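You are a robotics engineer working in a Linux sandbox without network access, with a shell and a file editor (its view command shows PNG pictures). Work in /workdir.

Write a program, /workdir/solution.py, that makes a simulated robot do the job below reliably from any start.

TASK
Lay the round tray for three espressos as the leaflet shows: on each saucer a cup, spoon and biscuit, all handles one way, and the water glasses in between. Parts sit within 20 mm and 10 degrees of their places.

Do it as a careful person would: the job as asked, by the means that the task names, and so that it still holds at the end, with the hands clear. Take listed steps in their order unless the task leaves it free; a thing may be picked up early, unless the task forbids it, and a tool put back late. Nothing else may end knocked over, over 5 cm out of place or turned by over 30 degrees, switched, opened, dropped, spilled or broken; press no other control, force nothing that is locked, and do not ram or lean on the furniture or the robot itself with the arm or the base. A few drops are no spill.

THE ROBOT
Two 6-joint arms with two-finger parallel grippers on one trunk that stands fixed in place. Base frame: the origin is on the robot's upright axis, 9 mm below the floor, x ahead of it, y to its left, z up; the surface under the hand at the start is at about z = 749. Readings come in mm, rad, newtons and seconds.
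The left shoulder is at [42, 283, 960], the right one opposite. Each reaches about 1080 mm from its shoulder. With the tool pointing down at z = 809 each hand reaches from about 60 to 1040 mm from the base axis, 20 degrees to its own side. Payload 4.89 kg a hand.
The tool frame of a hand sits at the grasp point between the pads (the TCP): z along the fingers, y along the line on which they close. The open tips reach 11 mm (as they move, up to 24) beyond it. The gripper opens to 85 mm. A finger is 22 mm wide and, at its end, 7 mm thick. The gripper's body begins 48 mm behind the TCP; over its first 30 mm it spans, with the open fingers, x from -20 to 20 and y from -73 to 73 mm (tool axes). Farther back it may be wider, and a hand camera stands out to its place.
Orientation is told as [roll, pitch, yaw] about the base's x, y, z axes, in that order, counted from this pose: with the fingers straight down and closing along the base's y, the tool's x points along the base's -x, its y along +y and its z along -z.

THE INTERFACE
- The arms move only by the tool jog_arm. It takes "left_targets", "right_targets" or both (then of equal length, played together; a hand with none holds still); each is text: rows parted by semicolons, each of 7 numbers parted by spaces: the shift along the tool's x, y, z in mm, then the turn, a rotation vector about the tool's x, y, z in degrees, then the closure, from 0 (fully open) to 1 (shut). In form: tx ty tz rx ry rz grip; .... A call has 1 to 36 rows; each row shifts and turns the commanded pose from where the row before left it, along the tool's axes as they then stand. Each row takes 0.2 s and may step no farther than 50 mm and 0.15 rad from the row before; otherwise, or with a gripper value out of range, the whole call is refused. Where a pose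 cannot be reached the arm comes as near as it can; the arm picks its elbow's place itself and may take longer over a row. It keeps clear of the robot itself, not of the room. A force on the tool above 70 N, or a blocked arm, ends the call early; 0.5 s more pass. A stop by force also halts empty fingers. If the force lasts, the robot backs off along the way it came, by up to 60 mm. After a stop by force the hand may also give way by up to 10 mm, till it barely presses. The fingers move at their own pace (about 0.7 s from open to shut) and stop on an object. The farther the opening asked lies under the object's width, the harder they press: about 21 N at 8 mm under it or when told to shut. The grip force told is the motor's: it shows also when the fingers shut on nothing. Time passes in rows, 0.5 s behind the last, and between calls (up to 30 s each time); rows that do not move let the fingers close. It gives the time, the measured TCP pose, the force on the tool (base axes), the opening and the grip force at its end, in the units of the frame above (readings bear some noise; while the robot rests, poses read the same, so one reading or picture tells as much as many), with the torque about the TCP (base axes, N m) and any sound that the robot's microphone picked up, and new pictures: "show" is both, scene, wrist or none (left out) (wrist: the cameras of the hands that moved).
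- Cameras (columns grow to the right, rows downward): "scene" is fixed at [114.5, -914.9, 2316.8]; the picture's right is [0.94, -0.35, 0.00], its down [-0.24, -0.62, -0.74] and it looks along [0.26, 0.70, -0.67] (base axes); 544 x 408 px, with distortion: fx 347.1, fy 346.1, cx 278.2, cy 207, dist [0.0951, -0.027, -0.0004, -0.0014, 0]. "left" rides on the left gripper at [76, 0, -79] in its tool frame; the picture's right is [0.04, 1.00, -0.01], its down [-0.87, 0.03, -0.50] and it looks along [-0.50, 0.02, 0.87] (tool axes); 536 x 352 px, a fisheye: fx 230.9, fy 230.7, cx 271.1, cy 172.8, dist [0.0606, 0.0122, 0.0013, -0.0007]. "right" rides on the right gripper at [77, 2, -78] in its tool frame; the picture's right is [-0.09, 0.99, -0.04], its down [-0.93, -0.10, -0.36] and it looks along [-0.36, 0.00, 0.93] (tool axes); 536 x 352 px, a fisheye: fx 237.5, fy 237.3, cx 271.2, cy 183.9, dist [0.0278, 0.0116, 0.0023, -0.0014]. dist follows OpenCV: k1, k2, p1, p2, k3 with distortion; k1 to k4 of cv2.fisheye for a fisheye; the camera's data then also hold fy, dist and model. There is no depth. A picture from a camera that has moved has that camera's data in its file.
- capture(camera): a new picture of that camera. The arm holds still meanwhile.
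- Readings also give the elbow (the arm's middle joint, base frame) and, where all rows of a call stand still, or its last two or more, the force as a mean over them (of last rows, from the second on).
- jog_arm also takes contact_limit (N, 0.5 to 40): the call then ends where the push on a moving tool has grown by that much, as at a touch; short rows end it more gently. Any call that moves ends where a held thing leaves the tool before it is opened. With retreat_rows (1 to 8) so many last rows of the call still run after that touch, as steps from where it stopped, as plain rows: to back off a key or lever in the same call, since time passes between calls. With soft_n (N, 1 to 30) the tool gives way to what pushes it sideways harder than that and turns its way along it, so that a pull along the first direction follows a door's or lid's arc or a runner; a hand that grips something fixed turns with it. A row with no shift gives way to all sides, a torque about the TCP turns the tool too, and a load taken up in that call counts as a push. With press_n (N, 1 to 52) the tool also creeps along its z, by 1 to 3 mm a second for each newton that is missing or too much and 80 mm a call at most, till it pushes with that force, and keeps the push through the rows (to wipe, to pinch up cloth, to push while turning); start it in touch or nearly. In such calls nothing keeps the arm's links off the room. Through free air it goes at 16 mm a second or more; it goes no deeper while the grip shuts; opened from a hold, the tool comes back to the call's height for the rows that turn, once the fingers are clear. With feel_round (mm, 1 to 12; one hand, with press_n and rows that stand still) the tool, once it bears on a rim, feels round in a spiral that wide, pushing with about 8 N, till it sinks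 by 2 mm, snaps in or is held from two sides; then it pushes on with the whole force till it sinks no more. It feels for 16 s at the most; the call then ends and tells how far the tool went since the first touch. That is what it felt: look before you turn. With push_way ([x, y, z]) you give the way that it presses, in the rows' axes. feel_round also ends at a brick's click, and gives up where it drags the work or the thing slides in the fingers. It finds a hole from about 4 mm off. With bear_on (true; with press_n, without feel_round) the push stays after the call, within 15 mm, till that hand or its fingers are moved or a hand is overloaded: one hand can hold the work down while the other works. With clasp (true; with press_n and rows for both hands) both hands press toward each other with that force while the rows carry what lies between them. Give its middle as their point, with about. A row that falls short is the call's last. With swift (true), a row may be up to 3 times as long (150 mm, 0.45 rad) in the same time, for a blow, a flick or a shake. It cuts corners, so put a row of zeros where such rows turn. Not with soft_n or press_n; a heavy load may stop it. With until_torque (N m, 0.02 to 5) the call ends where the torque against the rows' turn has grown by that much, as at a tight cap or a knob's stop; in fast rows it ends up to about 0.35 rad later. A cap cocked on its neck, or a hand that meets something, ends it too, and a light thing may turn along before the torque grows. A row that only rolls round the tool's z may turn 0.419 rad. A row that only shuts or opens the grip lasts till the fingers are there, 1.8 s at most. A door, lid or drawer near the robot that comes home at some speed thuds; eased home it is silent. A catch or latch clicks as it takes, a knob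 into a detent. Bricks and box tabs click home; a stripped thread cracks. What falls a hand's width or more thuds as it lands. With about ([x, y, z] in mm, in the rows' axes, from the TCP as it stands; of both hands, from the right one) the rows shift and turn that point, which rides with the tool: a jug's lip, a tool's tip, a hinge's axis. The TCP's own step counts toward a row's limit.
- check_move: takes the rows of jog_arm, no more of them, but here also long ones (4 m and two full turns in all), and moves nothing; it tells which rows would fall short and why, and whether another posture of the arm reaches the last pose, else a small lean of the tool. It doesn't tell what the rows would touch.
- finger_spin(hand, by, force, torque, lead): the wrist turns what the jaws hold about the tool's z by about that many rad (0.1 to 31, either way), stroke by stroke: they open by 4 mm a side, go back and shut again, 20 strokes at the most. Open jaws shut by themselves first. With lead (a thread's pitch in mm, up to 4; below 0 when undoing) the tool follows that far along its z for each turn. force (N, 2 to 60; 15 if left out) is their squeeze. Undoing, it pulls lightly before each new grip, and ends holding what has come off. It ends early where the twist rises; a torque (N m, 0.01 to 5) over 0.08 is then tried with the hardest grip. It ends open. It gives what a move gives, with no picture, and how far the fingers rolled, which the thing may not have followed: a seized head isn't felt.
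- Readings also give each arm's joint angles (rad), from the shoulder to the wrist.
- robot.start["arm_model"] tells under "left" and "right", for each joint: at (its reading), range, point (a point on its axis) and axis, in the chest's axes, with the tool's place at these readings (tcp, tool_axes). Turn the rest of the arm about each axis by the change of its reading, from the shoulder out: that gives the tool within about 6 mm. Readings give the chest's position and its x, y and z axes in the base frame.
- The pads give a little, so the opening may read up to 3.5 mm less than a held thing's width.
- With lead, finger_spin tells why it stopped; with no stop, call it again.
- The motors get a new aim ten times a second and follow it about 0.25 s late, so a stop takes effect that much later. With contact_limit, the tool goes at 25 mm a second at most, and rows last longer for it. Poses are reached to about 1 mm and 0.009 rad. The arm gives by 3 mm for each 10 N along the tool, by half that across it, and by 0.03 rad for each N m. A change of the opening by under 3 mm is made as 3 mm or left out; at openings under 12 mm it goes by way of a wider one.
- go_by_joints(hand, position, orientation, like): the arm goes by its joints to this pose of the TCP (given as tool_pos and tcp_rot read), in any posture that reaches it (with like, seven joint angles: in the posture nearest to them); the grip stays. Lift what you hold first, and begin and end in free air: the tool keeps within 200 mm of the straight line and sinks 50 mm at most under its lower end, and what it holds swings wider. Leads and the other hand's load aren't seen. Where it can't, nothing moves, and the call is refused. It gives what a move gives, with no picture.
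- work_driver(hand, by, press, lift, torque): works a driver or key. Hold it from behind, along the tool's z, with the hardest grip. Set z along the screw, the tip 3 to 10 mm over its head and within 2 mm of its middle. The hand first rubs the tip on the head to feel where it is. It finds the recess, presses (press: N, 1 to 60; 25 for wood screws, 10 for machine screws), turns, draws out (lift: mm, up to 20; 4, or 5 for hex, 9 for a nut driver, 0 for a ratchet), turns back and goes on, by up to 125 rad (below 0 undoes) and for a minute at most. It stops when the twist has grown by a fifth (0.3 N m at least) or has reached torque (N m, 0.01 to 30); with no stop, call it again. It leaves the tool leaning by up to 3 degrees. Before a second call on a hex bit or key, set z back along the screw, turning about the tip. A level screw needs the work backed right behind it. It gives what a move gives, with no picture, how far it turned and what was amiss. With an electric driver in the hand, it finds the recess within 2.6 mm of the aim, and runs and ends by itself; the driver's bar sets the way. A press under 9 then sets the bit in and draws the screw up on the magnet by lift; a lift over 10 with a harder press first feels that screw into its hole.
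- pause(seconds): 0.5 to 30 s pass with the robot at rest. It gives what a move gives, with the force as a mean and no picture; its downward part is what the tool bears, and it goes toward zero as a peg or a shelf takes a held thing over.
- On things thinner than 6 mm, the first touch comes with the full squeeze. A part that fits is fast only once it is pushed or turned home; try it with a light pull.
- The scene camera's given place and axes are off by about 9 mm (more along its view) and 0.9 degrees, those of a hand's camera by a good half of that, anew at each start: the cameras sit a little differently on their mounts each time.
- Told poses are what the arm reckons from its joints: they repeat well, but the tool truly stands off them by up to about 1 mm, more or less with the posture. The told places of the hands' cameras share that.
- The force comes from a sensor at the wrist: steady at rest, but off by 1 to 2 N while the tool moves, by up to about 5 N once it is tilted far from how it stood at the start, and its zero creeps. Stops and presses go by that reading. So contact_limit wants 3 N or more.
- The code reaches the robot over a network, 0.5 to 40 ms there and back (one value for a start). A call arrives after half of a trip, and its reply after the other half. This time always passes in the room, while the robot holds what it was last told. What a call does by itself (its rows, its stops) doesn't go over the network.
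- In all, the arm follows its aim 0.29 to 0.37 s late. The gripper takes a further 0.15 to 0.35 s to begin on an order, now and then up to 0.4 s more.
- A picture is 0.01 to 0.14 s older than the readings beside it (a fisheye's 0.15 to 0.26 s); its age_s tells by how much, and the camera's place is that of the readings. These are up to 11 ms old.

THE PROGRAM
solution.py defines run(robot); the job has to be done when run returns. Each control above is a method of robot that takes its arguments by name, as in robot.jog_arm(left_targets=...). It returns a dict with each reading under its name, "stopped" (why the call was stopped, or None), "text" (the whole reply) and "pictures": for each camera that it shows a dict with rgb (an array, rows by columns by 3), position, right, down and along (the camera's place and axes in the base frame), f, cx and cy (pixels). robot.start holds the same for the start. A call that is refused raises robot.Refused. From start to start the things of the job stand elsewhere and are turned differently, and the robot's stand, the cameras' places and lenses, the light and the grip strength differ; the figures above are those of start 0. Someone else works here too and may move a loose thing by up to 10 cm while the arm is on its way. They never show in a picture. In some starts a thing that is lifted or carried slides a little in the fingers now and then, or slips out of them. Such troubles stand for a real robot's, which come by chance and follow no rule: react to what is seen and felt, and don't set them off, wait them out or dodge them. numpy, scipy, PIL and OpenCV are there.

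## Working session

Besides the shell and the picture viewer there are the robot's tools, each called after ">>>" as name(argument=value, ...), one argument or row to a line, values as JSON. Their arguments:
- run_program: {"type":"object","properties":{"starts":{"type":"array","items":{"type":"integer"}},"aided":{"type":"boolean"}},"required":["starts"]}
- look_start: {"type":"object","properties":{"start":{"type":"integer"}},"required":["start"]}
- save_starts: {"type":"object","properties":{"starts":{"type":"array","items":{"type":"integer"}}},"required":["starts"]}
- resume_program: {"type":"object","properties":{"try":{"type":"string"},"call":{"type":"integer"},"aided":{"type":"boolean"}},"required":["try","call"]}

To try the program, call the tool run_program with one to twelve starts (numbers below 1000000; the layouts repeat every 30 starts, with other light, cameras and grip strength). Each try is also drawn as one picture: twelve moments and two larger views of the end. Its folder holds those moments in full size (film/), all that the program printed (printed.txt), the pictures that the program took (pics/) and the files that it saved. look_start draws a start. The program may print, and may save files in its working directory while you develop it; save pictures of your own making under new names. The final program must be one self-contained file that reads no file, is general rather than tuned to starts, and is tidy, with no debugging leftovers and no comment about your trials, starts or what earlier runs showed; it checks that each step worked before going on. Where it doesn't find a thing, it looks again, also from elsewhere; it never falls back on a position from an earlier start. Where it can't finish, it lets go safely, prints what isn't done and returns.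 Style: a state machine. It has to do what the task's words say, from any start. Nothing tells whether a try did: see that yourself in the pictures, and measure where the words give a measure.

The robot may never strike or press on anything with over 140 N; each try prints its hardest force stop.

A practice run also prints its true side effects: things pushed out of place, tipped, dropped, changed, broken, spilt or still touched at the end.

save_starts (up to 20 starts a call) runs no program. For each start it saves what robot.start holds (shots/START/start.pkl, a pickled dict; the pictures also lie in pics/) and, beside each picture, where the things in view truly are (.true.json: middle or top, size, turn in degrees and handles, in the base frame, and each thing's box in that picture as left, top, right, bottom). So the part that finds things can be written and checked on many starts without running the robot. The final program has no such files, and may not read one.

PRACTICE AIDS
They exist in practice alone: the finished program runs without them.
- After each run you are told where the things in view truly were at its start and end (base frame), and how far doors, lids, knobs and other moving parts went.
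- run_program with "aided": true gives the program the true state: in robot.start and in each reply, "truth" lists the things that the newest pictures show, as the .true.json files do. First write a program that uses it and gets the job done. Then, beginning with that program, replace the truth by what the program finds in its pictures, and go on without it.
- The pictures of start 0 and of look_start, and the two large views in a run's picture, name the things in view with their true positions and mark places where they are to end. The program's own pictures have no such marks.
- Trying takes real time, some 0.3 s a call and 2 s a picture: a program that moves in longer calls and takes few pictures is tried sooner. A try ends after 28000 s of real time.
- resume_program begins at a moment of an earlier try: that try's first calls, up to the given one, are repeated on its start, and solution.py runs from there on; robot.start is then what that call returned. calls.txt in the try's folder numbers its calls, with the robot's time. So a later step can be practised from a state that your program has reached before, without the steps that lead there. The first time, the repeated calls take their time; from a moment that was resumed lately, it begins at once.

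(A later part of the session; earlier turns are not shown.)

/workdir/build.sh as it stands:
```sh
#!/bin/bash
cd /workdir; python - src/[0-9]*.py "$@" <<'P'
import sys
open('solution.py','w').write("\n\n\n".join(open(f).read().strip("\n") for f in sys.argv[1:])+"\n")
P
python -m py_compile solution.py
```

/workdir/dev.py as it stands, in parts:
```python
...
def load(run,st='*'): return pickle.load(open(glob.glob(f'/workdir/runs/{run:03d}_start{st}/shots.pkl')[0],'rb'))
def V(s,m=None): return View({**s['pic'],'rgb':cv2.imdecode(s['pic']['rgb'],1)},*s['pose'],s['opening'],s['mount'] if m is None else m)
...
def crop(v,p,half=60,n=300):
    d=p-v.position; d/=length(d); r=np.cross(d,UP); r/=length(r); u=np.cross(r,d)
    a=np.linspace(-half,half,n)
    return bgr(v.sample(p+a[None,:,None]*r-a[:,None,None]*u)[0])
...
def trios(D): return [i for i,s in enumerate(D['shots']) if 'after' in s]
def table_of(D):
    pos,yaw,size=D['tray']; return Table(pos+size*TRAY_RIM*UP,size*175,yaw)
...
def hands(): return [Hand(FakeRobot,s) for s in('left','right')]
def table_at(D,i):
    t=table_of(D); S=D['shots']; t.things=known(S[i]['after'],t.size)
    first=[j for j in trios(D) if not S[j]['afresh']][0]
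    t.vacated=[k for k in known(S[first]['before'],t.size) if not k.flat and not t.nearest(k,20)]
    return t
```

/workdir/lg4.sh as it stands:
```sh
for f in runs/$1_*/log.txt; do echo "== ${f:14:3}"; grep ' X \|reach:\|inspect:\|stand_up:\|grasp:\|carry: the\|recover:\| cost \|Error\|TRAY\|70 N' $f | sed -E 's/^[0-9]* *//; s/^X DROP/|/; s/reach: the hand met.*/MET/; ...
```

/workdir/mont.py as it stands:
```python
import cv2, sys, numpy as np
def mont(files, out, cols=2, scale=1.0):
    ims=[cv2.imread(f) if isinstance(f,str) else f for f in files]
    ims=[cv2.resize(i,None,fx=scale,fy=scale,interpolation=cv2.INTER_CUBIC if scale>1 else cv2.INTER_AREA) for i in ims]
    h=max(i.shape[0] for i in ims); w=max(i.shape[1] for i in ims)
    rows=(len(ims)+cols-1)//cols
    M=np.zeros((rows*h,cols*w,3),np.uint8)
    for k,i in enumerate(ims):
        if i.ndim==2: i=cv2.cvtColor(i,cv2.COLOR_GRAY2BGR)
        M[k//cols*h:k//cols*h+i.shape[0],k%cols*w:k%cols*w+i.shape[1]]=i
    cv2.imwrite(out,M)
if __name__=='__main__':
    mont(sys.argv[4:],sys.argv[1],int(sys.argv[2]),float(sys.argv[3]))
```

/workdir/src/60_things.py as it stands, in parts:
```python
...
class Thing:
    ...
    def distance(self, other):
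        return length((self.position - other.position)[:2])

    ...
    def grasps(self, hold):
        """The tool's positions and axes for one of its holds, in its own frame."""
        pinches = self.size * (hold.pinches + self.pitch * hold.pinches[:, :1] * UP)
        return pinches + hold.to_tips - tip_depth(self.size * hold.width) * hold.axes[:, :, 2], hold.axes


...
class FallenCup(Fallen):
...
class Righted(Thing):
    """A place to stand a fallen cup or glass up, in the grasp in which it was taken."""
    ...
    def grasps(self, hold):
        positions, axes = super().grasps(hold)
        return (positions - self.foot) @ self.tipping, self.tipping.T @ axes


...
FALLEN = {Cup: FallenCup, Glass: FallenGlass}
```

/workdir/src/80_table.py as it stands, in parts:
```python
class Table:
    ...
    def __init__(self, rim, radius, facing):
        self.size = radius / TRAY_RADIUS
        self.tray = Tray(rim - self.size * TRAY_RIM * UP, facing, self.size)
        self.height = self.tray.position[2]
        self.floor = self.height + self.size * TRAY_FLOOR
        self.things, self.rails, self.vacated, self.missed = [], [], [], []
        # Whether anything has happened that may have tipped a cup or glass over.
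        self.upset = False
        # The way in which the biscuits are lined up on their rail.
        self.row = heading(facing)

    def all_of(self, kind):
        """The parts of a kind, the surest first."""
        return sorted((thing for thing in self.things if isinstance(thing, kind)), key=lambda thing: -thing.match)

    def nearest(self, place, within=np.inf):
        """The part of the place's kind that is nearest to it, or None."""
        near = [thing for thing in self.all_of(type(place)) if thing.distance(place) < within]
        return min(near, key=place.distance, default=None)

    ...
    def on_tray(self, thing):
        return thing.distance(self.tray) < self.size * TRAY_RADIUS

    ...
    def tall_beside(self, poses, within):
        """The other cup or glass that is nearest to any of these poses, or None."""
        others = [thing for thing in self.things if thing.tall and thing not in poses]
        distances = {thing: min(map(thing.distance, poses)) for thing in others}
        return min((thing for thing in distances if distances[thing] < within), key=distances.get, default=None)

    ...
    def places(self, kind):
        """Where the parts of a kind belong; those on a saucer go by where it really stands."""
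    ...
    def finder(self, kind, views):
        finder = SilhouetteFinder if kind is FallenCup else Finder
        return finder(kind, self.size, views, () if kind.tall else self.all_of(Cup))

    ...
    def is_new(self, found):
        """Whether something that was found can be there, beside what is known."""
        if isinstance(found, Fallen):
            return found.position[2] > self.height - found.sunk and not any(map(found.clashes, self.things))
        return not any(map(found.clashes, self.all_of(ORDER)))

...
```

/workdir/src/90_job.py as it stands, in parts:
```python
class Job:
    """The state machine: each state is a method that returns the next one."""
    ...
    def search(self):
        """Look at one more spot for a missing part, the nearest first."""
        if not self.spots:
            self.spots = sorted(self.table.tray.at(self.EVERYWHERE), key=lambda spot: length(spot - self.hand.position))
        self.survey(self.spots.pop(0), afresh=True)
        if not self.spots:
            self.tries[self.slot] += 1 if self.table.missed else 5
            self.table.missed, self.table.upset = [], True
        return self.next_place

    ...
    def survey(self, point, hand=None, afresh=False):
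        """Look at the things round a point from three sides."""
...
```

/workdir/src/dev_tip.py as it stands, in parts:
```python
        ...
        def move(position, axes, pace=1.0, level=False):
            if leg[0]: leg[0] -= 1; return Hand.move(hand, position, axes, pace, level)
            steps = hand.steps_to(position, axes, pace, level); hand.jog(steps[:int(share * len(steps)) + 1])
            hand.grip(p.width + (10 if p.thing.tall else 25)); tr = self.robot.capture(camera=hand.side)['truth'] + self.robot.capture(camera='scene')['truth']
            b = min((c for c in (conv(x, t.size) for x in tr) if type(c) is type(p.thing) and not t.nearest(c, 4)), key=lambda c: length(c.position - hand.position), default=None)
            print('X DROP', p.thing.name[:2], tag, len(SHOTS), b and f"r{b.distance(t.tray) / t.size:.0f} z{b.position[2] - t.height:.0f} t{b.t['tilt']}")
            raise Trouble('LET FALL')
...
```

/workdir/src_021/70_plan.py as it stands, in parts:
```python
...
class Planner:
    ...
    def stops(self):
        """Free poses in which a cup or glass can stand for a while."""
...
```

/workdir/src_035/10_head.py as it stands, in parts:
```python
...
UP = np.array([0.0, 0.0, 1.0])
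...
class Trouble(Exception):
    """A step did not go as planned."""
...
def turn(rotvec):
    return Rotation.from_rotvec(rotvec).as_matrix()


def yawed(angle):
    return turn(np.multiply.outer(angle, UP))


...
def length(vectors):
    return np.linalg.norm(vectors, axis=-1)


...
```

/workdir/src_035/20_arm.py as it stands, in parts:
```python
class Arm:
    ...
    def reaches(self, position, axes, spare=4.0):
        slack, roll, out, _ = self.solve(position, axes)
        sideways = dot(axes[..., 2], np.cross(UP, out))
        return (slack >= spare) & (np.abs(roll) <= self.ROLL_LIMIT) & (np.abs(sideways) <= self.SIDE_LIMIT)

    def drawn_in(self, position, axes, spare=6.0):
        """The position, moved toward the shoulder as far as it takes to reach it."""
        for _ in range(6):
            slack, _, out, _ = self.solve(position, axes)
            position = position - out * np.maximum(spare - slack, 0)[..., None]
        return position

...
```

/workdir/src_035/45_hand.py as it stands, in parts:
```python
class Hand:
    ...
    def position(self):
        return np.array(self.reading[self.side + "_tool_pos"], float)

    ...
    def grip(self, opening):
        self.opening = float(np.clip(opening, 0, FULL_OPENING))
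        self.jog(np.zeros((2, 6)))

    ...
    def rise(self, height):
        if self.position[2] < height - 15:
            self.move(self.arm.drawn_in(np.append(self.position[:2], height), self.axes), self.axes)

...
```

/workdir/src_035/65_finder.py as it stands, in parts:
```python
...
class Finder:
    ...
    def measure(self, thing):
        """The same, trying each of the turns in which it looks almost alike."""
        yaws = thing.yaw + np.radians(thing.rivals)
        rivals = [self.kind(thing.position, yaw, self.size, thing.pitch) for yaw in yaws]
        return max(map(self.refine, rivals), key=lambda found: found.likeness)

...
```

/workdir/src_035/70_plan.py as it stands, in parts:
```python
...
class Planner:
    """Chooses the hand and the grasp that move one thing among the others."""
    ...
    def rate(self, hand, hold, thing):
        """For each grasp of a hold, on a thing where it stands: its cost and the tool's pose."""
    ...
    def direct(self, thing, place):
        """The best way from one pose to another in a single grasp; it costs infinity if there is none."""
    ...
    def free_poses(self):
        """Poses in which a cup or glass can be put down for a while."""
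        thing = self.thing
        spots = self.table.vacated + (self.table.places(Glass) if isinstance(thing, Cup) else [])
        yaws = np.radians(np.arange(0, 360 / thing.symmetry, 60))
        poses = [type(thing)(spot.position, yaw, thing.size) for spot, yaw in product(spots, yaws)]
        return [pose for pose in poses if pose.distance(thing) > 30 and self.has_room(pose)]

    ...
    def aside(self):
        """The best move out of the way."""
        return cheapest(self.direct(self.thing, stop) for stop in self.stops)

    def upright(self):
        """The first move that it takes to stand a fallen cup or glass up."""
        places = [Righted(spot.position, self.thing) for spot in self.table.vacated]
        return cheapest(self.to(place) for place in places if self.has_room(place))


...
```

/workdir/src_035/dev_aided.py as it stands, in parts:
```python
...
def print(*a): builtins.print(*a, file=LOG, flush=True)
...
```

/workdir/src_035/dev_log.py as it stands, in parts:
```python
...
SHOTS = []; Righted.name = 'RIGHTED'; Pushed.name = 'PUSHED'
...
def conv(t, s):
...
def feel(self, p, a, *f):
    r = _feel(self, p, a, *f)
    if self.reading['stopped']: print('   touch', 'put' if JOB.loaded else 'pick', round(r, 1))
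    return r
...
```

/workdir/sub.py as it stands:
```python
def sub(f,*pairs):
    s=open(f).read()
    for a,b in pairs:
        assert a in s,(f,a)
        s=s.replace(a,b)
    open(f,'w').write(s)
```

```bash
cd /workdir && bash lg4.sh 037; grep -v ' have ' runs/037_start232/log.txt | sed -n '/X DROP/,$p' | grep -v 'LET FALL' | cut -c1-110 | head -30; cat > t62.py <<'E'
from dev import *
D=load(37,232); S=D['shots']; p=np.array([1034,-320,770.]); ims=[]
t=table_of(D)
for i in trios(D):
    T=[x for x in S[i]['truth'] if 'cup' in x['name'] and x['tilt']>30]
    d=np.hypot(*(S[i]['target']-p)[:2])
    if T and d<170:
        vs=[V(s) for s in S[i:i+3]]; F=t.finder(FallenCup,vs)
        best=max((F.measure(FallenCup([*p[:2],t.height+3]+o,y,t.size)) for y in np.radians(range(0,180,20)) for o in np.array([[0,0,0],[8,0,0],[-8,0,0],[0,8,0],[0,-8,0]])),key=lambda f:f.likeness)
        print(i,round(d),T[0]['tilt'],best.position,round(best.likeness,2),round(best.match,2),round(best.in_sight,2))
        if len(ims)<2: ims.append(np.hstack([crop(v,p,90,250) for v in vs]))
cv2.imwrite('v/a.png',np.vstack(ims))
E
python t62.py
```

```text
== 216
S0 S1 S2 P0 P1 2xP2 biscuit 0 biscuit 1 biscuit 2 | cu 0.9 110 r431 z10 t0 cup 0 | cu 0.6 124 r255 z10 t0 cup 1 | cu 0.7 138 r250 z10 t0 cup 2 | gl 0.7 152 r317 z-3 t88 glass 0 RIGHTED STOPOVER | gl 0.7 173 r257 z10 t0 glass 1 | gl 0.9 187 r301 z9 t0 glass 2 

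== 223
S0 S1 S2 P0 P1 SLIP P2 biscuit 0 biscuit 1 biscuit 2 | cu 0.8 122 r419 z9 t2 cup 0 | cu 0.7 142 r268 z10 t3 cup 1 | cu 0.6 156 r354 z10 t0 cup 2 | gl 0.8 170 r296 z10 t0 glass 0 | gl 0.7 184 r319 z10 t0 glass 1 | gl 0.8 198 r319 z10 t0 glass 2 

== 225
S0 S1 S2 P0 P1 P2 biscuit 0 biscuit 1 biscuit 2 | cu 0.8 103 r259 z11 t0 cup 0 cup STOPOVER | cu 0.5 124 r119 z5 t0 cup 1 cup STOPOVER | cu 0.9 145 r124 z5 t0 cup 2 | gl 0.9 159 r297 z10 t0 glass 0 | gl 0.7 173 r227 z11 t0 glass 1 | gl 0.7 187 r349 z11 t0 glass 2 

== 232
SLIP S0 S1 S2 P0 P1 P2 biscuit 0 biscuit 1 biscuit 2 | cu 0.9 102 r321 z11 t0 cup 0 cup STOPOVER | cu 0.8 123 r124 z5 t0 cup 1 | cu 0.8 137 r494 z-12 t77 3xNG 2xMISS 2xNG SLIP NG | gl 0.9 245 r304 z10 t0 glass 0 | gl 0.8 259 r265 z11 t0 glass 1 | gl 0.8 273 r344 z11 t0 glass 2 

646 X DROP cu 0.9 102 r321 z11 t0
652    new 102 cup [1027.1 -134.4  749.7] 0.3
686 cup 0 right cost 0.9 w 0.0 ERR [0.  0.  1.1] -0.6 0.25 true [0.4 0.6 0.3] -0.6
748 cup STOPOVER right cost 1.8 w -0.3 ERR [1.1 0.  2.2] 2.0 0.31 true [ 0.2 -0.8 -0.1] 1.0
785 X DROP cu 0.8 123 r124 z5 t0
794    new 123 cup [692.4  92.4 743.5] 0.35
838 cup 1 left cost 0.0 w -0.3 ERR [-1.   0.7  0.7] -0.6 0.22 true [-0.7  0.8  0.3] 1.4
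872 X DROP cu 0.8 137 r494 z-12 t77
882    new 137 fallen cup [1026.  -321.2  738. ] 0.21
882    new 137 fallen cup [ 931.7 -428.3  748.7] 0.02
894 stand_up: no grasp stands the fallen cup up
924    new 146 fallen cup [ 979.2 -444.8  747.2] 0.0
924 stand_up: no grasp stands the fallen cup up
955 stand_up: no grasp stands the fallen cup up
985    gone 158 fallen cup [ 979.2 -444.8  747.2]
1008 grasp: the fingers did not get the fallen cup
1053 grasp: the fingers did not get the fallen cup
1063    gone 169 fallen cup [ 931.1 -429.5  745.2]
1063    new 169 fallen cup [ 941.1 -432.2  744. ] -0.04
1077    new 172 fallen cup [ 927.6 -563.3  752.4] 0.0
1089    changed 175 fallen cup
1110    gone 179 fallen cup [ 927.6 -563.3  752.4]
1110    new 179 fallen cup [ 932.5 -571.   741. ] 0.0
1110 stand_up: no grasp stands the fallen cup up
1143    new 185 fallen cup [1035.6 -690.2  741.2] 0.04
1143 stand_up: no grasp stands the fallen cup up
1177    gone 191 fallen cup [1035.6 -690.2  741.2]
1177    new 191 fallen cup [1041.8 -698.8  737. ] 0.0
1201    touch pick 4.4
1205    STOP stopped in row 4 (right hand): the held thing left the tool; the commanded pose is now the measur
137 36 59 [1025.9 -323.2  745.3] 0.6 0.22 1.0
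140 8 59 [1025.2 -324.6  747.9] 0.6 0.22 1.0
143 61 59 [1024.5 -324.4  747.2] 0.59 0.21 1.0
146 10 59 [1025.2 -324.7  746.8] 0.62 0.24 1.0
149 50 59 [1026.1 -321.1  741.5] 0.58 0.2 1.0
152 8 59 [1025.5 -324.7  748.7] 0.59 0.21 1.0
155 75 59 [1024.9 -324.1  744.2] 0.6 0.22 1.0
158 149 59 [1026.8 -320.2  733.7] 0.53 0.08 1.0
162 160 59 [1025.1 -323.2  740.8] 0.49 0.02 0.64
165 148 59 [1025.  -323.   740.8] 0.52 0.06 1.0
169 159 59 [1029.  -320.2  748.3] 0.52 0.14 0.38
172 146 59 [1026.  -323.8  741.5] 0.46 -0.07 0.19
176 145 59 [1025.8 -323.1  741.2] 0.49 -0.1 0.24
201 144 59 [1026.  -323.8  741.2] 0.51 -0.05 1.0
205 145 59 [1025.9 -323.6  741.5] 0.47 -0.1 0.21
208 143 59 [1025.1 -323.3  741.5] 0.5 -0.04 0.36
211 130 59 [1025.6 -322.1  737.8] 0.54 0.16 1.0
214 160 59 [1024.6 -322.9  741.5] 0.59 0.21 1.0
217 39 59 [1026.  -324.9  752. ] 0.58 -0.16 1.0
226 121 59 [1024.2 -326.1  741.2] 0.62 0.24 1.0
269 152 59 [1024.4 -323.6  744.5] 0.54 0.16 1.0
273 153 59 [1024.3 -325.6  742.7] 0.56 0.18 0.73
276 151 59 [1023.8 -326.1  742.3] 0.56 0.18 1.0
```

View /workdir/v/a.png

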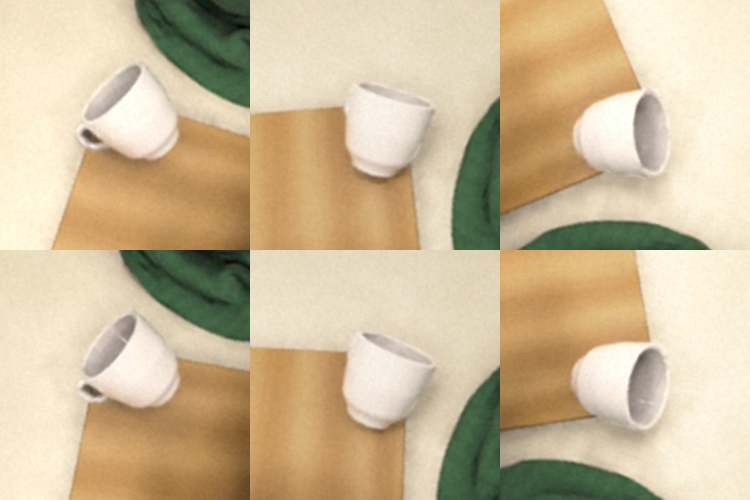

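```bash
cd /workdir; cat src/20_arm.py | sed -n '/def solve/,$p'; cat > t61.py <<'E'
from dev import *
D=load(37,232); S=D['shots']
for i in (140,146,152):
    t=table_at(D,i); H=hands(); f=t.all_of(FallenCup)[0]
    print(f.position,t.height,np.degrees(f.yaw),f.match)
    P=Planner(H,t,f,[])
    for hold in f.HOLDS:
        off,fr=f.grasps(hold); R=yawed(f.yaw); pos,ax=f.position+off@R.T,R@fr
        print('reach',H[1].arm.reaches(pos,ax).sum(),'finite',np.isfinite(P.rate(H[1],hold,f)[0]).sum(),'stops',len(P.stops),'aside',P.aside().cost,'up',P.upright().cost)
E
python t61.py
```

```text
    def solve(self, position, axes):
        """For tool poses: reach to spare, the last joint's angle, the way out and the links' ends."""
        base = self.base * self.mirror
        x, z = axes[..., 0] * self.mirror, axes[..., 2] * self.mirror
        centre = position * self.mirror - self.tool * z
        away = centre - base
        pan = np.arctan2(away[..., 1], away[..., 0]) - np.arcsin(self.offset / length(away[..., :2]))
        out, across = heading(pan), heading(pan + np.pi / 2)
        link = unit(np.cross(z, across))
        knuckle = centre - self.wrist * link
        cuff = knuckle - self.offset * across
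        span = length(cuff - base)
        lift = np.arccos(np.clip((self.upper ** 2 + span ** 2 - self.fore ** 2) / (2 * self.upper * span), -1, 1))
        rise = np.arcsin((cuff - base)[..., 2] / span) + lift
        elbow = base + self.upper * (out * np.cos(rise)[..., None] + UP * np.sin(rise)[..., None])
        roll = np.arctan2(dot(x, np.cross(link, z)), -dot(x, link))
        joints = np.stack([elbow, cuff, knuckle, centre], -2) * self.mirror
        return self.upper + self.fore - span, roll, out * self.mirror, joints

    def reaches(self, position, axes, spare=4.0):
        slack, roll, out, _ = self.solve(position, axes)
        sideways = dot(axes[..., 2], np.cross(UP, out))
        return (slack >= spare) & (np.abs(roll) <= self.ROLL_LIMIT) & (np.abs(sideways) <= self.SIDE_LIMIT)

    def drawn_in(self, position, axes, spare=6.0):
        """The position, moved toward the shoulder as far as it takes to reach it."""
        for _ in range(6):
            slack, _, out, _ = self.solve(position, axes)
            position = position - out * np.maximum(spare - slack, 0)[..., None]
        return position

    def route(self, start, goal, level, count):
        """Poses from start to goal within the joints' ranges; with level, a load does not tilt."""
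        share = np.linspace(0, 1, count)[:, None]
        leans, spins = [], []
        for _, axes in (start, goal):
            normal = np.cross(-UP, axes[:, 2])
            lean = normal * np.arccos(np.clip(-axes[2, 2], -1, 1)) / max(length(normal), 1e-9)
            leans.append(lean)
            spins.append(rotvec_of(turn(-lean) @ axes @ TOOL_DOWN)[2])
        best = None
        for whole in (0, -2 * np.pi, 2 * np.pi):
            sweep = wrap(spins[1] - spins[0]) + whole
            swept = yawed(share[:, 0] * sweep)
            if level:
                lean = np.einsum("nij,nj->ni", swept, leans[0] + share * (yawed(-sweep) @ leans[1] - leans[0]))
            else:
                lean = leans[0] + share * (leans[1] - leans[0])
            axes = turn(lean) @ swept @ yawed(spins[0]) @ TOOL_DOWN
            positions = start[0] + share * (goal[0] - start[0])
            slack = self.solve(positions, axes)[0]
            positions = self.drawn_in(positions, axes, np.minimum(slack[0] + share[:, 0] * (slack[-1] - slack[0]), 20))
            jump = np.abs(np.diff(self.solve(positions, axes)[1])).max()
            if best is None or jump < best[0]:
                best = jump, positions, axes
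        return best[1:]


[1025.2 -324.6  747.8] 738.1589283757125 336.08888888888885 0.22338605
reach 27 finite 18 stops 36 aside 0.31575832467816833 up 5.815959377269705
[1025.1 -324.7  747.2] 738.1589283757125 336.35555555555555 0.23721194
reach 27 finite 18 stops 36 aside 0.31557541921583415 up 6.087915248025128
[1025.4 -324.8  748.3] 738.1589283757125 336.74074074074076 0.21487212
reach 27 finite 18 stops 36 aside 0.31569748510370294 up 6.088037313912997
```

```bash
cd /workdir && cat > e.py <<'E'
from sub import sub
sub('src/70_plan.py',("(self.table.places(Glass) if isinstance(thing, Cup) else [])","([] if isinstance(thing, Glass) else self.table.places(Glass))"))
sub('src/80_table.py',
('''            return found.position[2] > self.height - found.sunk and not any(map(found.clashes, self.things))
''','''            # A faint match earns one close look, and has to be plain in that.
            rivals = self.things + (self.examined if found.match < 0.05 else [])
            return found.position[2] > self.height - found.sunk and not any(map(found.clashes, rivals))
'''),
("self.things, self.rails, self.vacated, self.missed = [], [], [], []","self.things, self.rails, self.vacated, self.missed, self.examined = [], [], [], [], []"))
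sub('src/90_job.py',
('''        self.tries[self.slot] += 1
        self.survey(fallen.position)
''','''        self.tries[self.slot] += 0.5
        self.table.examined.append(fallen)
        self.survey(fallen.position)
'''))
E
python e.py; cat >> t61.py <<'E'
    p=P.upright(); print(p.place.position,type(p.place).__name__,p.hand.side,[v.position[:2] for v in t.vacated])
    for s in P.stops[::1]:
        a=P.direct(f,s).cost
        if np.isfinite(a) and i==140: print('  ',s.position[:2],round(np.degrees(s.yaw)),round(a,1),[round(P.direct(s,Righted(v.position,f)).cost,1) for v in t.vacated])
E
python t61.py | sed 's/np.float64//g; s/array//g'
```

```text
[1025.2 -324.6  747.8] 738.1589283757125 336.08888888888885 0.22338605
reach 27 finite 18 stops 54 aside 0.3108000297996575 up 2.0966420711200295
[694.8  92.6 743.1] FallenCup right [([668.3, 491.4]), ([782.2, 377.2]), ([875.2, 504.9]), ([ 998.9, -309.6]), ([1005.5, -216.5]), ([1022.1, -138. ])]
   [ 998.9 -309.6] 0 0.9 [inf, inf, inf, inf, inf, inf]
   [ 998.9 -309.6] 60 0.3 [inf, inf, inf, inf, inf, inf]
   [ 998.9 -309.6] 240 4.2 [inf, (0.7), inf, (0.5), inf, inf]
   [ 998.9 -309.6] 300 0.4 [inf, inf, inf, (3.9), inf, inf]
   [1005.5 -216.5] 0 3.5 [inf, inf, inf, inf, inf, inf]
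   [1022.1 -138. ] 0 2.1 [inf, inf, inf, inf, inf, inf]
   [1022.1 -138. ] 300 3.3 [inf, inf, inf, inf, inf, inf]
   [866.1 210.7] 0 2.8 [inf, inf, inf, inf, inf, inf]
   [866.1 210.7] 60 3.1 [(0.2), (0.2), (0.2), inf, inf, inf]
   [882.8   3.3] 0 0.5 [inf, inf, inf, inf, inf, inf]
   [882.8   3.3] 60 0.7 [(2.7), (2.8), (2.9), inf, inf, inf]
   [882.8   3.3] 120 2.1 [(0.8), (0.8), (2.6), (3.6), inf, inf]
   [882.8   3.3] 240 4.7 [(4.5), (1.2), (4.4), (1.1), inf, inf]
   [882.8   3.3] 300 1.5 [(1.5), (1.5), (1.5), (2.0), inf, inf]
   [694.8  92.6] 0 0.3 [(0.3), (0.3), (0.3), (1.5), inf, inf]
   [694.8  92.6] 60 0.7 [(0.2), (0.2), (0.2), (1.9), inf, inf]
   [694.8  92.6] 120 0.3 [(0.5), (0.5), (0.8), (1.9), inf, inf]
   [694.8  92.6] 180 0.5 [(0.1), (0.1), (0.1), (0.5), inf, inf]
   [694.8  92.6] 240 0.5 [(0.4), (0.4), (0.4), (1.1), inf, inf]
   [694.8  92.6] 300 1.2 [(0.2), (0.2), (0.2), (0.5), inf, inf]
[1025.1 -324.7  747.2] 738.1589283757125 336.35555555555555 0.23721194
reach 27 finite 18 stops 54 aside 0.3106171243373233 up 2.0964591656576954
[694.8  92.6 743.1] FallenCup right [([668.3, 491.4]), ([782.2, 377.2]), ([875.2, 504.9]), ([ 998.9, -309.6]), ([1005.5, -216.5]), ([1022.1, -138. ])]
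[1025.4 -324.8  748.3] 738.1589283757125 336.74074074074076 0.21487212
reach 27 finite 18 stops 54 aside 0.3107391902251921 up 2.096581231545564
[694.8  92.6 743.1] FallenCup right [([668.3, 491.4]), ([782.2, 377.2]), ([875.2, 504.9]), ([ 998.9, -309.6]), ([1005.5, -216.5]), ([1022.1, -138. ])]
```

```bash
cd /workdir && cat > src/dev_lay2.py <<'E'
rng = np.random.default_rng(int(time.time() * 1000) % 100000)
N = Counter(); Job.TROUBLES = 60
_carry = Job.carry
def carry(self):
    p, t, hand = self.plan, self.table, self.hand
    if type(p.thing) in FALLEN and not N[self.slot] and not t.on_tray(p.thing):
        N[self.slot] += 1
        pos = hand.position + 45 * UP; ax = hand.axes
        hand.move(hand.arm.drawn_in(pos, ax), ax, 0.4)
        opts = [turn(s * a * ax[:, 1]) @ ax for s in (1, -1) for a in (0.8,)]
        opts = [o for o in opts if o[2, 2] < -0.45]
        ax = opts[rng.integers(len(opts))]
        pos = hand.position
        if length(hand.arm.drawn_in(pos, ax) - pos) > 10 or t.tall_beside([p.thing], 130):
            hand.rise(pos[2] + 55); pos = hand.position
        hand.move(hand.arm.drawn_in(pos, ax), ax, 0.4)
        hand.feel(hand.position - 120 * UP, hand.axes, 3)
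        hand.grip(p.width + 16); self.robot.pause(seconds=2)
        tr = self.robot.capture(camera=hand.side)['truth'] + self.robot.capture(camera='scene')['truth']
        b = min((c for c in (conv(x, t.size) for x in tr) if type(c) is type(p.thing) and not t.nearest(c, 4)), key=lambda c: length(c.position - hand.position), default=None)
        print('X DROP', p.thing.name[:2], len(SHOTS), b and f"x{b.position[0]:.0f} r{b.distance(t.tray) / t.size:.0f} z{b.t['centre'][2] - t.height:.0f} t{b.t['tilt']}")
        raise Trouble('LET FALL')
    return _carry(self)
Job.carry = carry
E
./build.sh src/dev_log.py src/dev_lay2.py
```

```text
(no output)
```

>>> run_program(
  starts=[232,217,219,222],
  aided=true,
)

```text
start 232: the program ran to its end; ended at 2476 s after 1030 calls; force stops 0; side effects: none; picture: runs/038_start232/film.png
truly, at the start (base frame, mm): round bar tray middle [815.0, 102.0, 751.0], turned -84.0 degrees; small saucer middle [669.0, 491.0, 757.0], turned -21.0 degrees; demitasse cup middle [1016.0, -146.0, 775.0], turned -132.0 degrees; demitasse spoon middle [781.0, -182.0, 762.0], turned 89.0 degrees; wrapped ginger biscuit middle [779.0, -294.0, 762.0], turned -91.0 degrees; small water glass middle [931.0, -134.0, 785.0], turned -30.0 degrees; small saucer middle [782.0, 377.0, 757.0], turned -135.0 degrees; demitasse cup middle [1013.0, -225.0, 775.0], turned -50.0 degrees; demitasse spoon middle [821.0, -183.0, 762.0], turned 89.0 degrees; wrapped ginger biscuit middle [833.0, -295.0, 762.0], turned -91.0 degrees; small water glass middle [917.0, -222.0, 785.0], turned -156.0 degrees; small saucer middle [876.0, 504.0, 757.0], turned -172.0 degrees; demitasse cup middle [1011.0, -308.0, 775.0], turned 20.0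 degrees; demitasse spoon middle [853.0, -200.0, 760.0], turned 79.0 degrees; wrapped ginger biscuit middle [887.0, -296.0, 762.0], turned -91.0 degrees; small water glass middle [884.0, 365.0, 785.0], turned 54.0 degrees
truly, at the end (base frame, mm): round bar tray middle [815.0, 102.0, 751.0], turned -84.0 degrees; small saucer middle [906.0, 108.0, 752.0], turned -44.0 degrees; demitasse cup middle [908.0, 97.0, 781.0], turned -84.0 degrees; demitasse spoon middle [945.0, 107.0, 764.0], turned 97.0 degrees; wrapped ginger biscuit middle [861.0, 105.0, 762.0], turned -85.0 degrees; small water glass middle [694.0, 94.0, 780.0], turned 108.0 degrees; small saucer middle [763.0, 179.0, 752.0], turned -130.0 degrees; demitasse cup middle [776.0, 8.0, 781.0], turned -87.0 degrees; demitasse spoon middle [800.0, 177.0, 764.0], turned 96.0 degrees; wrapped ginger biscuit middle [721.0, 175.0, 761.0], turned -89.0 degrees; small water glass middle [882.0, 3.0, 780.0], turned -139.0 degrees; small saucer middle [775.0, 19.0, 752.0], turned -172.0 degrees; demitasse cup middle [764.0, 169.0, 781.0], turned -85.0 degrees; demitasse spoon middle [813.0, 17.0, 764.0], turned 96.0 degrees; wrapped ginger biscuit middle [732.0, 16.0, 761.0], turned -86.0 degrees; small water glass middle [867.0, 210.0, 780.0], turned -84.0 degrees

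start 217: the program ran to its end; ended at 3432 s after 1344 calls; force stops 0; side effects: none; picture: runs/038_start217/film.png
truly, at the start (base frame, mm): round bar tray middle [787.0, 146.0, 756.0], turned -80.0 degrees; small saucer middle [631.0, 535.0, 761.0], turned 50.0 degrees; demitasse cup middle [1016.0, -22.0, 781.0], turned 44.0 degrees; demitasse spoon middle [776.0, -168.0, 765.0], turned 112.0 degrees; wrapped ginger biscuit middle [823.0, -287.0, 766.0], turned 23.0 degrees; small water glass middle [916.0, -79.0, 792.0], turned -82.0 degrees; small saucer middle [723.0, 401.0, 761.0], turned 82.0 degrees; demitasse cup middle [1036.0, -126.0, 781.0], turned -170.0 degrees; demitasse spoon middle [816.0, -152.0, 765.0], turned 108.0 degrees; wrapped ginger biscuit middle [877.0, -265.0, 766.0], turned 112.0 degrees; small water glass middle [930.0, -166.0, 792.0], turned 147.0 degrees; small saucer middle [846.0, 519.0, 761.0], turned 14.0 degrees; demitasse cup middle [1057.0, -221.0, 781.0], turned 157.0 degrees; demitasse spoon middle [856.0, -136.0, 765.0], turned 112.0 degrees; wrapped ginger biscuit middle [931.0, -244.0, 766.0], turned 110.0 degrees; small water glass middle [841.0, 405.0, 791.0], turned -170.0 degrees
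truly, at the end (base frame, mm): round bar tray middle [787.0, 146.0, 756.0], turned -80.0 degrees; small saucer middle [886.0, 159.0, 757.0], turned 19.0 degrees; demitasse cup middle [756.0, 37.0, 788.0], turned -83.0 degrees; demitasse spoon middle [928.0, 162.0, 770.0], turned 99.0 degrees; wrapped ginger biscuit middle [710.0, 42.0, 767.0], turned -80.0 degrees; small water glass middle [720.0, 341.0, 791.0], turned 159.0 degrees; small saucer middle [726.0, 225.0, 757.0], turned 98.0 degrees; demitasse cup middle [888.0, 147.0, 788.0], turned -82.0 degrees; demitasse spoon middle [767.0, 227.0, 770.0], turned 99.0 degrees; wrapped ginger biscuit middle [840.0, 152.0, 767.0], turned 95.0 degrees; small water glass middle [868.0, 43.0, 787.0], turned 128.0 degrees; small saucer middle [754.0, 49.0, 757.0], turned 25.0 degrees; demitasse cup middle [728.0, 212.0, 788.0], turned -82.0 degrees; demitasse spoon middle [794.0, 50.0, 770.0], turned 103.0 degrees; wrapped ginger biscuit middle [681.0, 216.0, 767.0], turned 99.0 degrees; small water glass middle [835.0, 266.0, 787.0], turned -171.0 degrees

start 219: the program ran to its end; ended at 7007 s after 2090 calls; force stops 0; side effects: none; picture: runs/038_start219/film.png
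truly, at the start (base frame, mm): round bar tray middle [798.0, -114.0, 749.0], turned -104.0 degrees; small saucer middle [787.0, 334.0, 755.0], turned -27.0 degrees; demitasse cup middle [976.0, -389.0, 774.0], turned 16.0 degrees; demitasse spoon middle [706.0, -390.0, 758.0], turned 91.0 degrees; wrapped ginger biscuit middle [685.0, -510.0, 758.0], turned 93.0 degrees; small water glass middle [887.0, -371.0, 784.0], turned -112.0 degrees; small saucer middle [835.0, 198.0, 755.0], turned 28.0 degrees; demitasse cup middle [952.0, -475.0, 774.0], turned 6.0 degrees; demitasse spoon middle [754.0, -415.0, 755.0], turned 70.0 degrees; wrapped ginger biscuit middle [748.0, -515.0, 758.0], turned -101.0 degrees; small water glass middle [862.0, -453.0, 784.0], turned -154.0 degrees; small saucer middle [967.0, 276.0, 755.0], turned -68.0 degrees; demitasse cup middle [897.0, -558.0, 774.0], turned -159.0 degrees; demitasse spoon middle [797.0, -418.0, 757.0], turned 77.0 degrees; wrapped ginger biscuit middle [814.0, -517.0, 758.0], turned 83.0 degrees; small water glass middle [986.0, 169.0, 784.0], turned -141.0 degrees
truly, at the end (base frame, mm): round bar tray middle [798.0, -114.0, 749.0], turned -104.0 degrees; small saucer middle [894.0, -131.0, 750.0], turned -49.0 degrees; demitasse cup middle [1085.0, -450.0, 758.0], turned 11.0 degrees; demitasse spoon middle [931.0, -143.0, 763.0], turned 81.0 degrees; wrapped ginger biscuit middle [723.0, -13.0, 760.0], turned 80.0 degrees; small water glass middle [767.0, -320.0, 771.0], turned -96.0 degrees; small saucer middle [766.0, -22.0, 750.0], turned 29.0 degrees; demitasse cup middle [893.0, -142.0, 781.0], turned -102.0 degrees; demitasse spoon middle [804.0, -34.0, 763.0], turned 83.0 degrees; wrapped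 ginger biscuit middle [849.0, -122.0, 760.0], turned -100.0 degrees; small water glass middle [881.0, -17.0, 780.0], turned -102.0 degrees; small saucer middle [737.0, -187.0, 750.0], turned -60.0 degrees; demitasse cup middle [734.0, -197.0, 781.0], turned -102.0 degrees; demitasse spoon middle [776.0, -198.0, 763.0], turned 80.0 degrees; wrapped ginger biscuit middle [691.0, -178.0, 760.0], turned 78.0 degrees; small water glass middle [840.0, -233.0, 780.0], turned -178.0 degrees
solution.py:93: RuntimeWarning: invalid value encountered in arcsin
  pan = np.arctan2(away[..., 1], away[..., 0]) - np.arcsin(self.offset / length(away[..., :2]))

start 222: the program ran to its end; ended at 2680 s after 1116 calls; force stops 0; side effects: none; picture: runs/038_start222/film.png
truly, at the start (base frame, mm): round bar tray middle [786.0, -55.0, 753.0], turned -73.0 degrees; small saucer middle [673.0, 337.0, 759.0], turned 152.0 degrees; demitasse cup middle [965.0, -301.0, 779.0], turned 78.0 degrees; demitasse spoon middle [702.0, -357.0, 764.0], turned 88.0 degrees; wrapped ginger biscuit middle [697.0, -488.0, 764.0], turned 88.0 degrees; small water glass middle [858.0, -327.0, 790.0], turned 135.0 degrees; small saucer middle [804.0, 229.0, 759.0], turned -43.0 degrees; demitasse cup middle [987.0, -410.0, 779.0], turned 163.0 degrees; demitasse spoon middle [748.0, -358.0, 764.0], turned 88.0 degrees; wrapped ginger biscuit middle [760.0, -490.0, 764.0], turned 88.0 degrees; small water glass middle [892.0, -410.0, 790.0], turned 116.0 degrees; small saucer middle [911.0, 341.0, 759.0], turned 37.0 degrees; demitasse cup middle [950.0, -503.0, 779.0], turned -55.0 degrees; demitasse spoon middle [795.0, -360.0, 764.0], turned 88.0 degrees; wrapped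 ginger biscuit middle [823.0, -492.0, 764.0], turned 88.0 degrees; small water glass middle [940.0, 185.0, 790.0], turned 30.0 degrees
truly, at the end (base frame, mm): round bar tray middle [786.0, -55.0, 753.0], turned -73.0 degrees; small saucer middle [888.0, -59.0, 754.0], turned 120.0 degrees; demitasse cup middle [735.0, -150.0, 786.0], turned -94.0 degrees; demitasse spoon middle [781.0, 27.0, 768.0], turned 89.0 degrees; wrapped ginger biscuit middle [689.0, -137.0, 764.0], turned 89.0 degrees; small water glass middle [847.0, -170.0, 785.0], turned 109.0 degrees; small saucer middle [741.0, 32.0, 754.0], turned -35.0 degrees; demitasse cup middle [889.0, -70.0, 786.0], turned -91.0 degrees; demitasse spoon middle [928.0, -64.0, 768.0], turned 89.0 degrees; wrapped ginger biscuit middle [694.0, 33.0, 764.0], turned 90.0 degrees; small water glass middle [656.0, -50.0, 785.0], turned 162.0 degrees; small saucer middle [735.0, -139.0, 754.0], turned 52.0 degrees; demitasse cup middle [740.0, 20.0, 786.0], turned -93.0 degrees; demitasse spoon middle [776.0, -145.0, 768.0], turned 88.0 degrees; wrapped ginger biscuit middle [842.0, -57.0, 765.0], turned 89.0 degrees; small water glass middle [855.0, 55.0, 785.0], turned -134.0 degrees
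```

```bash
cd /workdir && bash lg4.sh 038
```

```text
== 217
S0 S1 S2 P0 2xP1 P2 biscuit 0 SLIP biscuit 1 biscuit 2 | cu 109 x839 r258 z33 t55 MISS RIGHTED STOPOVER cup 0 | cu 144 x892 r360 z49 t59 glass STOPOVER 2xMISS RIGHTED STOPOVER cup 1 | cu 186 x827 r219 z39 t52 RIGHTED STOPOVER cup 2 | gl 214 x767 r229 z36 t88 RIGHTED STOPOVER glass 0 | gl 235 x709 r256 z31 t74 RIGHTED STOPOVER glass 1 

== 219
S0 S1 S2 P0 P1 2xP2 biscuit 0 biscuit 1 biscuit 2 | cu 114 x929 r435 z35 t40 cup 0 2xMET | cu 159 x1038 r361 z22 t78 MISS MET 6xNG 3xMISS NG MISS 4xNG MET 4xNG MISS RIGHTED STOPOVER | cu 600 x758 r379 z38 t78 RIGHTED STOPOVER cup 2 | gl 619 x867 r251 z36 t88 glass 0 RIGHTED STOPOVER | gl 640 x767 r199 z35 t89 glass 1 10xstand_up: the left hand cannot look there 

== 222
S0 S1 S2 P0 P1 2xP2 biscuit 0 biscuit 1 biscuit 2 | cu 147 x946 r432 z48 t79 cup 0 RIGHTED STOPOVER | cu 168 x738 r375 z36 t46 MISS RIGHTED STOPOVER cup 1 | cu 203 x953 r227 z22 t79 RIGHTED STOPOVER cup 2 | gl 224 x934 r253 z37 t88 RIGHTED STOPOVER glass 0 | gl 245 x877 r338 z37 t88 glass 1 RIGHTED STOPOVER | gl 266 x753 r371 z37 t88 RIGHTED STOPOVER glass 2 

== 232
S0 S1 S2 P0 P1 P2 biscuit 0 biscuit 1 biscuit 2 | cu 95 x847 r278 z47 t63 RIGHTED STOPOVER SLIP RIGHTED STOPOVER cup 0 | cu 137 x1085 r432 z21 t78 3xNG cup STOPOVER cup 1 fallen cup STOPOVER RIGHTED STOPOVER | cu 253 x996 r454 z46 t79 RIGHTED STOPOVER cup 2 | gl 281 x879 r277 z35 t88 RIGHTED STOPOVER glass 0 | gl 302 x917 r246 z36 t88 glass 1 RIGHTED STOPOVER | gl 323 x907 r346 z36 t88 RIGHTED STOPOVER glass 2 
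```

```bash
cd /workdir; grep -v 'LET FALL' runs/038_start217/log.txt | sed -n '/X DROP cu 144/,$p' | cut -d' ' -f2- | uniq -c | cut -c4-90 | grep -v 'fallen cup\|touch' | head -42;  echo; grep -v 'LET FALL' runs/038_start219/log.txt | sed -n '/X DROP gl 640/,$p' | cut -c1-140 | head -12; tail -8 runs/038_start219/calls.txt | cut -c1-150
```

```text
   1 X DROP cu 144 x892 r360 z49 t59
   1 glass STOPOVER right cost 0.7 w -0.0 ERR [-0.1  0.5  0.4] 0.0 0.45 true [0.6 0.7 0
   1    STOP stopped in row 2 (right hand): the held thing left the tool; the commanded
   1    new 172 cup [ 936.4 -148.2  752.3] 0.31
   1 RIGHTED STOPOVER right cost 1.3 w 2.2 ERR None None
   1 cup 1 right cost 0.2 w -1.0 ERR [ 0.1 -0.4  0. ] -1.8 0.08 true [ 1.  -0.3 -1.1] -
   1 X DROP cu 186 x827 r219 z39 t52
   1    new 200 cup [721.4 375.8 753.2] 0.3
   1 RIGHTED STOPOVER left cost 1.0 w 1.5 ERR None None
   1 cup 2 left cost 0.0 w 0.1 ERR [ 0.1 -0.1 -0.4] -3.8 0.16 true [ 0.4  1.3 -1.1] -1.
   1 X DROP gl 214 x767 r229 z36 t88
   1    new 214 fallen glass [766.7 388.7 752.6] 0.2
   1    new 221 glass [723.  374.  751.7] 0.42
   1 RIGHTED STOPOVER left cost 1.2 w 0.2 ERR None None
   1 glass 0 left cost 0.0 w 0.7 ERR [ 0.9 -1.3 -1.9] 0.0 0.36 true [ 1.6  0.3 -1.6] 0.
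   1 X DROP gl 235 x709 r256 z31 t74
   1    new 235 fallen glass [ 714.  -120.5  756.7] 0.05
   1 RIGHTED STOPOVER left cost 0.4 w 0.6 ERR None None
   1 glass 1 right cost 0.7 w -0.0 ERR [-0.3 -0.2 -1.9] 0.0 0.41 true [ 0.1  0.3 -1.6] 
  31    have [3, 3, 3, 3, 2]
   1    SEEN WRONG 342 biscuit 0.27 [ 0.5 -0.7 -1.4] 3.8
  20    have [3, 3, 3, 3, 2]
   1    SEEN WRONG 402 biscuit 0.27 [-0.4  0.2 -5.2] -1.7
  20    have [3, 3, 3, 3, 2]
   1    have [3, 4, 3, 3, 2]
   1    SEEN WRONG 465 spoon 0.02 [-0.1 10.1  6.6] 0.2
   1    have [3, 4, 3, 3, 2]
   1    SEEN WRONG 468 biscuit 0.26 [ 0.7  0.6 -3.7] -4.1
   1    have [3, 4, 3, 3, 2]
   1    gone 474 spoon [927.9 172.1 771.1]
  10    have [3, 3, 3, 3, 2]
   1 Not done: the glass is missing or out of place at 1 of its 3 places.
   1 END cpu 1449 heading 8.8

4732 X DROP gl 640 x767 r199 z35 t89
4743    new 640 fallen glass [ 767.1 -319.8  743.7] 0.01
4763    gone 643 fallen glass [ 767.1 -319.8  743.7]
4848 glass 1 left cost 0.6 w -0.1 ERR [-0.5  0.6 -0.4] 0.0 0.26 true [-0.1  0.1 -0. ] 0.0
4871    have [3, 3, 3, 2, 2]
4906    have [3, 3, 3, 2, 2]
4935    have [3, 3, 3, 2, 2]
4965    have [3, 3, 3, 2, 2]
4997    have [3, 3, 3, 2, 2]
5026    have [3, 3, 3, 2, 2]
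5058    have [3, 3, 3, 2, 2]
5090    have [3, 3, 3, 2, 2]
2083 6964.7 s capture
2084 6981.1 s jog_arm
2085 6981.1 s capture
2086 6982.9 s jog_arm
2087 6982.9 s capture
2088 6984.8 s jog_arm
2089 6984.8 s capture
2090 7006.9 s jog_arm
```

```bash
cd /workdir && grep -B3 -m1 'cannot look' runs/038_start219/log.txt | cut -c1-120; cat > t62.py <<'E'
from dev import *
ims=[]
for st,i0,p,K in ((217,235,[720,341,791.],Glass),(219,640,[767,-320,771.],FallenGlass)):
  D=load(38,st); S=D['shots']; p=np.array(p); t=table_of(D); n=0
  for i in trios(D):
    d=np.hypot(*(S[i]['target']-p)[:2])
    if i>=i0 and d<130 and n<4:
        T=min((x for x in S[i]['truth'] if 'glass' in x['name']),key=lambda x:length(np.array(x['centre'])-p),default=None)
        vs=[V(s) for s in S[i:i+3]]; F=t.finder(K,vs)
        best=max((F.measure(K([*p[:2],t.height+10]+o,y,t.size)) for y in np.radians(range(0,180,20 if K is FallenGlass else 200)) for o in np.array([[0,0,0],[8,0,0],[-8,0,0],[0,8,0],[0,-8,0]])),key=lambda f:f.likeness)
        print(i,round(d),T and (T['tilt'],T['centre']),best.position,round(best.likeness,2),round(best.match,2),round(best.in_sight,2))
        n+=1
        if n==1+(st==219): ims.append(np.hstack([crop(v,p,90,250) for v in vs]))
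  if st==217: ims.append(np.hstack([crop(V(s),np.array([712,-115,780.]),90,250) for s in S[238:241]]))
cv2.imwrite('v/a.png',np.vstack(ims))
E
python t62.py
```

```text
5763    have [3, 3, 3, 2, 2]
5793    have [3, 3, 3, 2, 2]
5824    have [3, 3, 3, 2, 2]
5824 stand_up: the left hand cannot look there
242 34 (26, [720.0, 341.0, 791.0]) [720.1 328.1 746.4] 0.25 -0.23 1.0
279 75 (26, [720.0, 341.0, 791.0]) [720.9 327.9 750.9] 0.29 -0.19 1.0
285 99 (26, [720.0, 341.0, 791.0]) [718.2 328.7 751.3] 0.19 -0.29 1.0
327 99 (26, [720.0, 341.0, 791.0]) [717.6 329.4 751.7] 0.19 -0.29 1.0
640 42 (89, [767.0, -320.0, 771.0]) [ 767.2 -319.8  743.9] 0.29 0.01 1.0
643 0 (89, [767.0, -320.0, 771.0]) [ 767.5 -317.6  744.3] 0.25 -0.03 1.0
650 114 (89, [767.0, -320.0, 771.0]) [ 768.4 -313.4  748.4] 0.23 -0.05 1.0
659 47 (89, [767.0, -320.0, 771.0]) [ 768.8 -317.9  761.1] 0.22 -0.06 1.0
```

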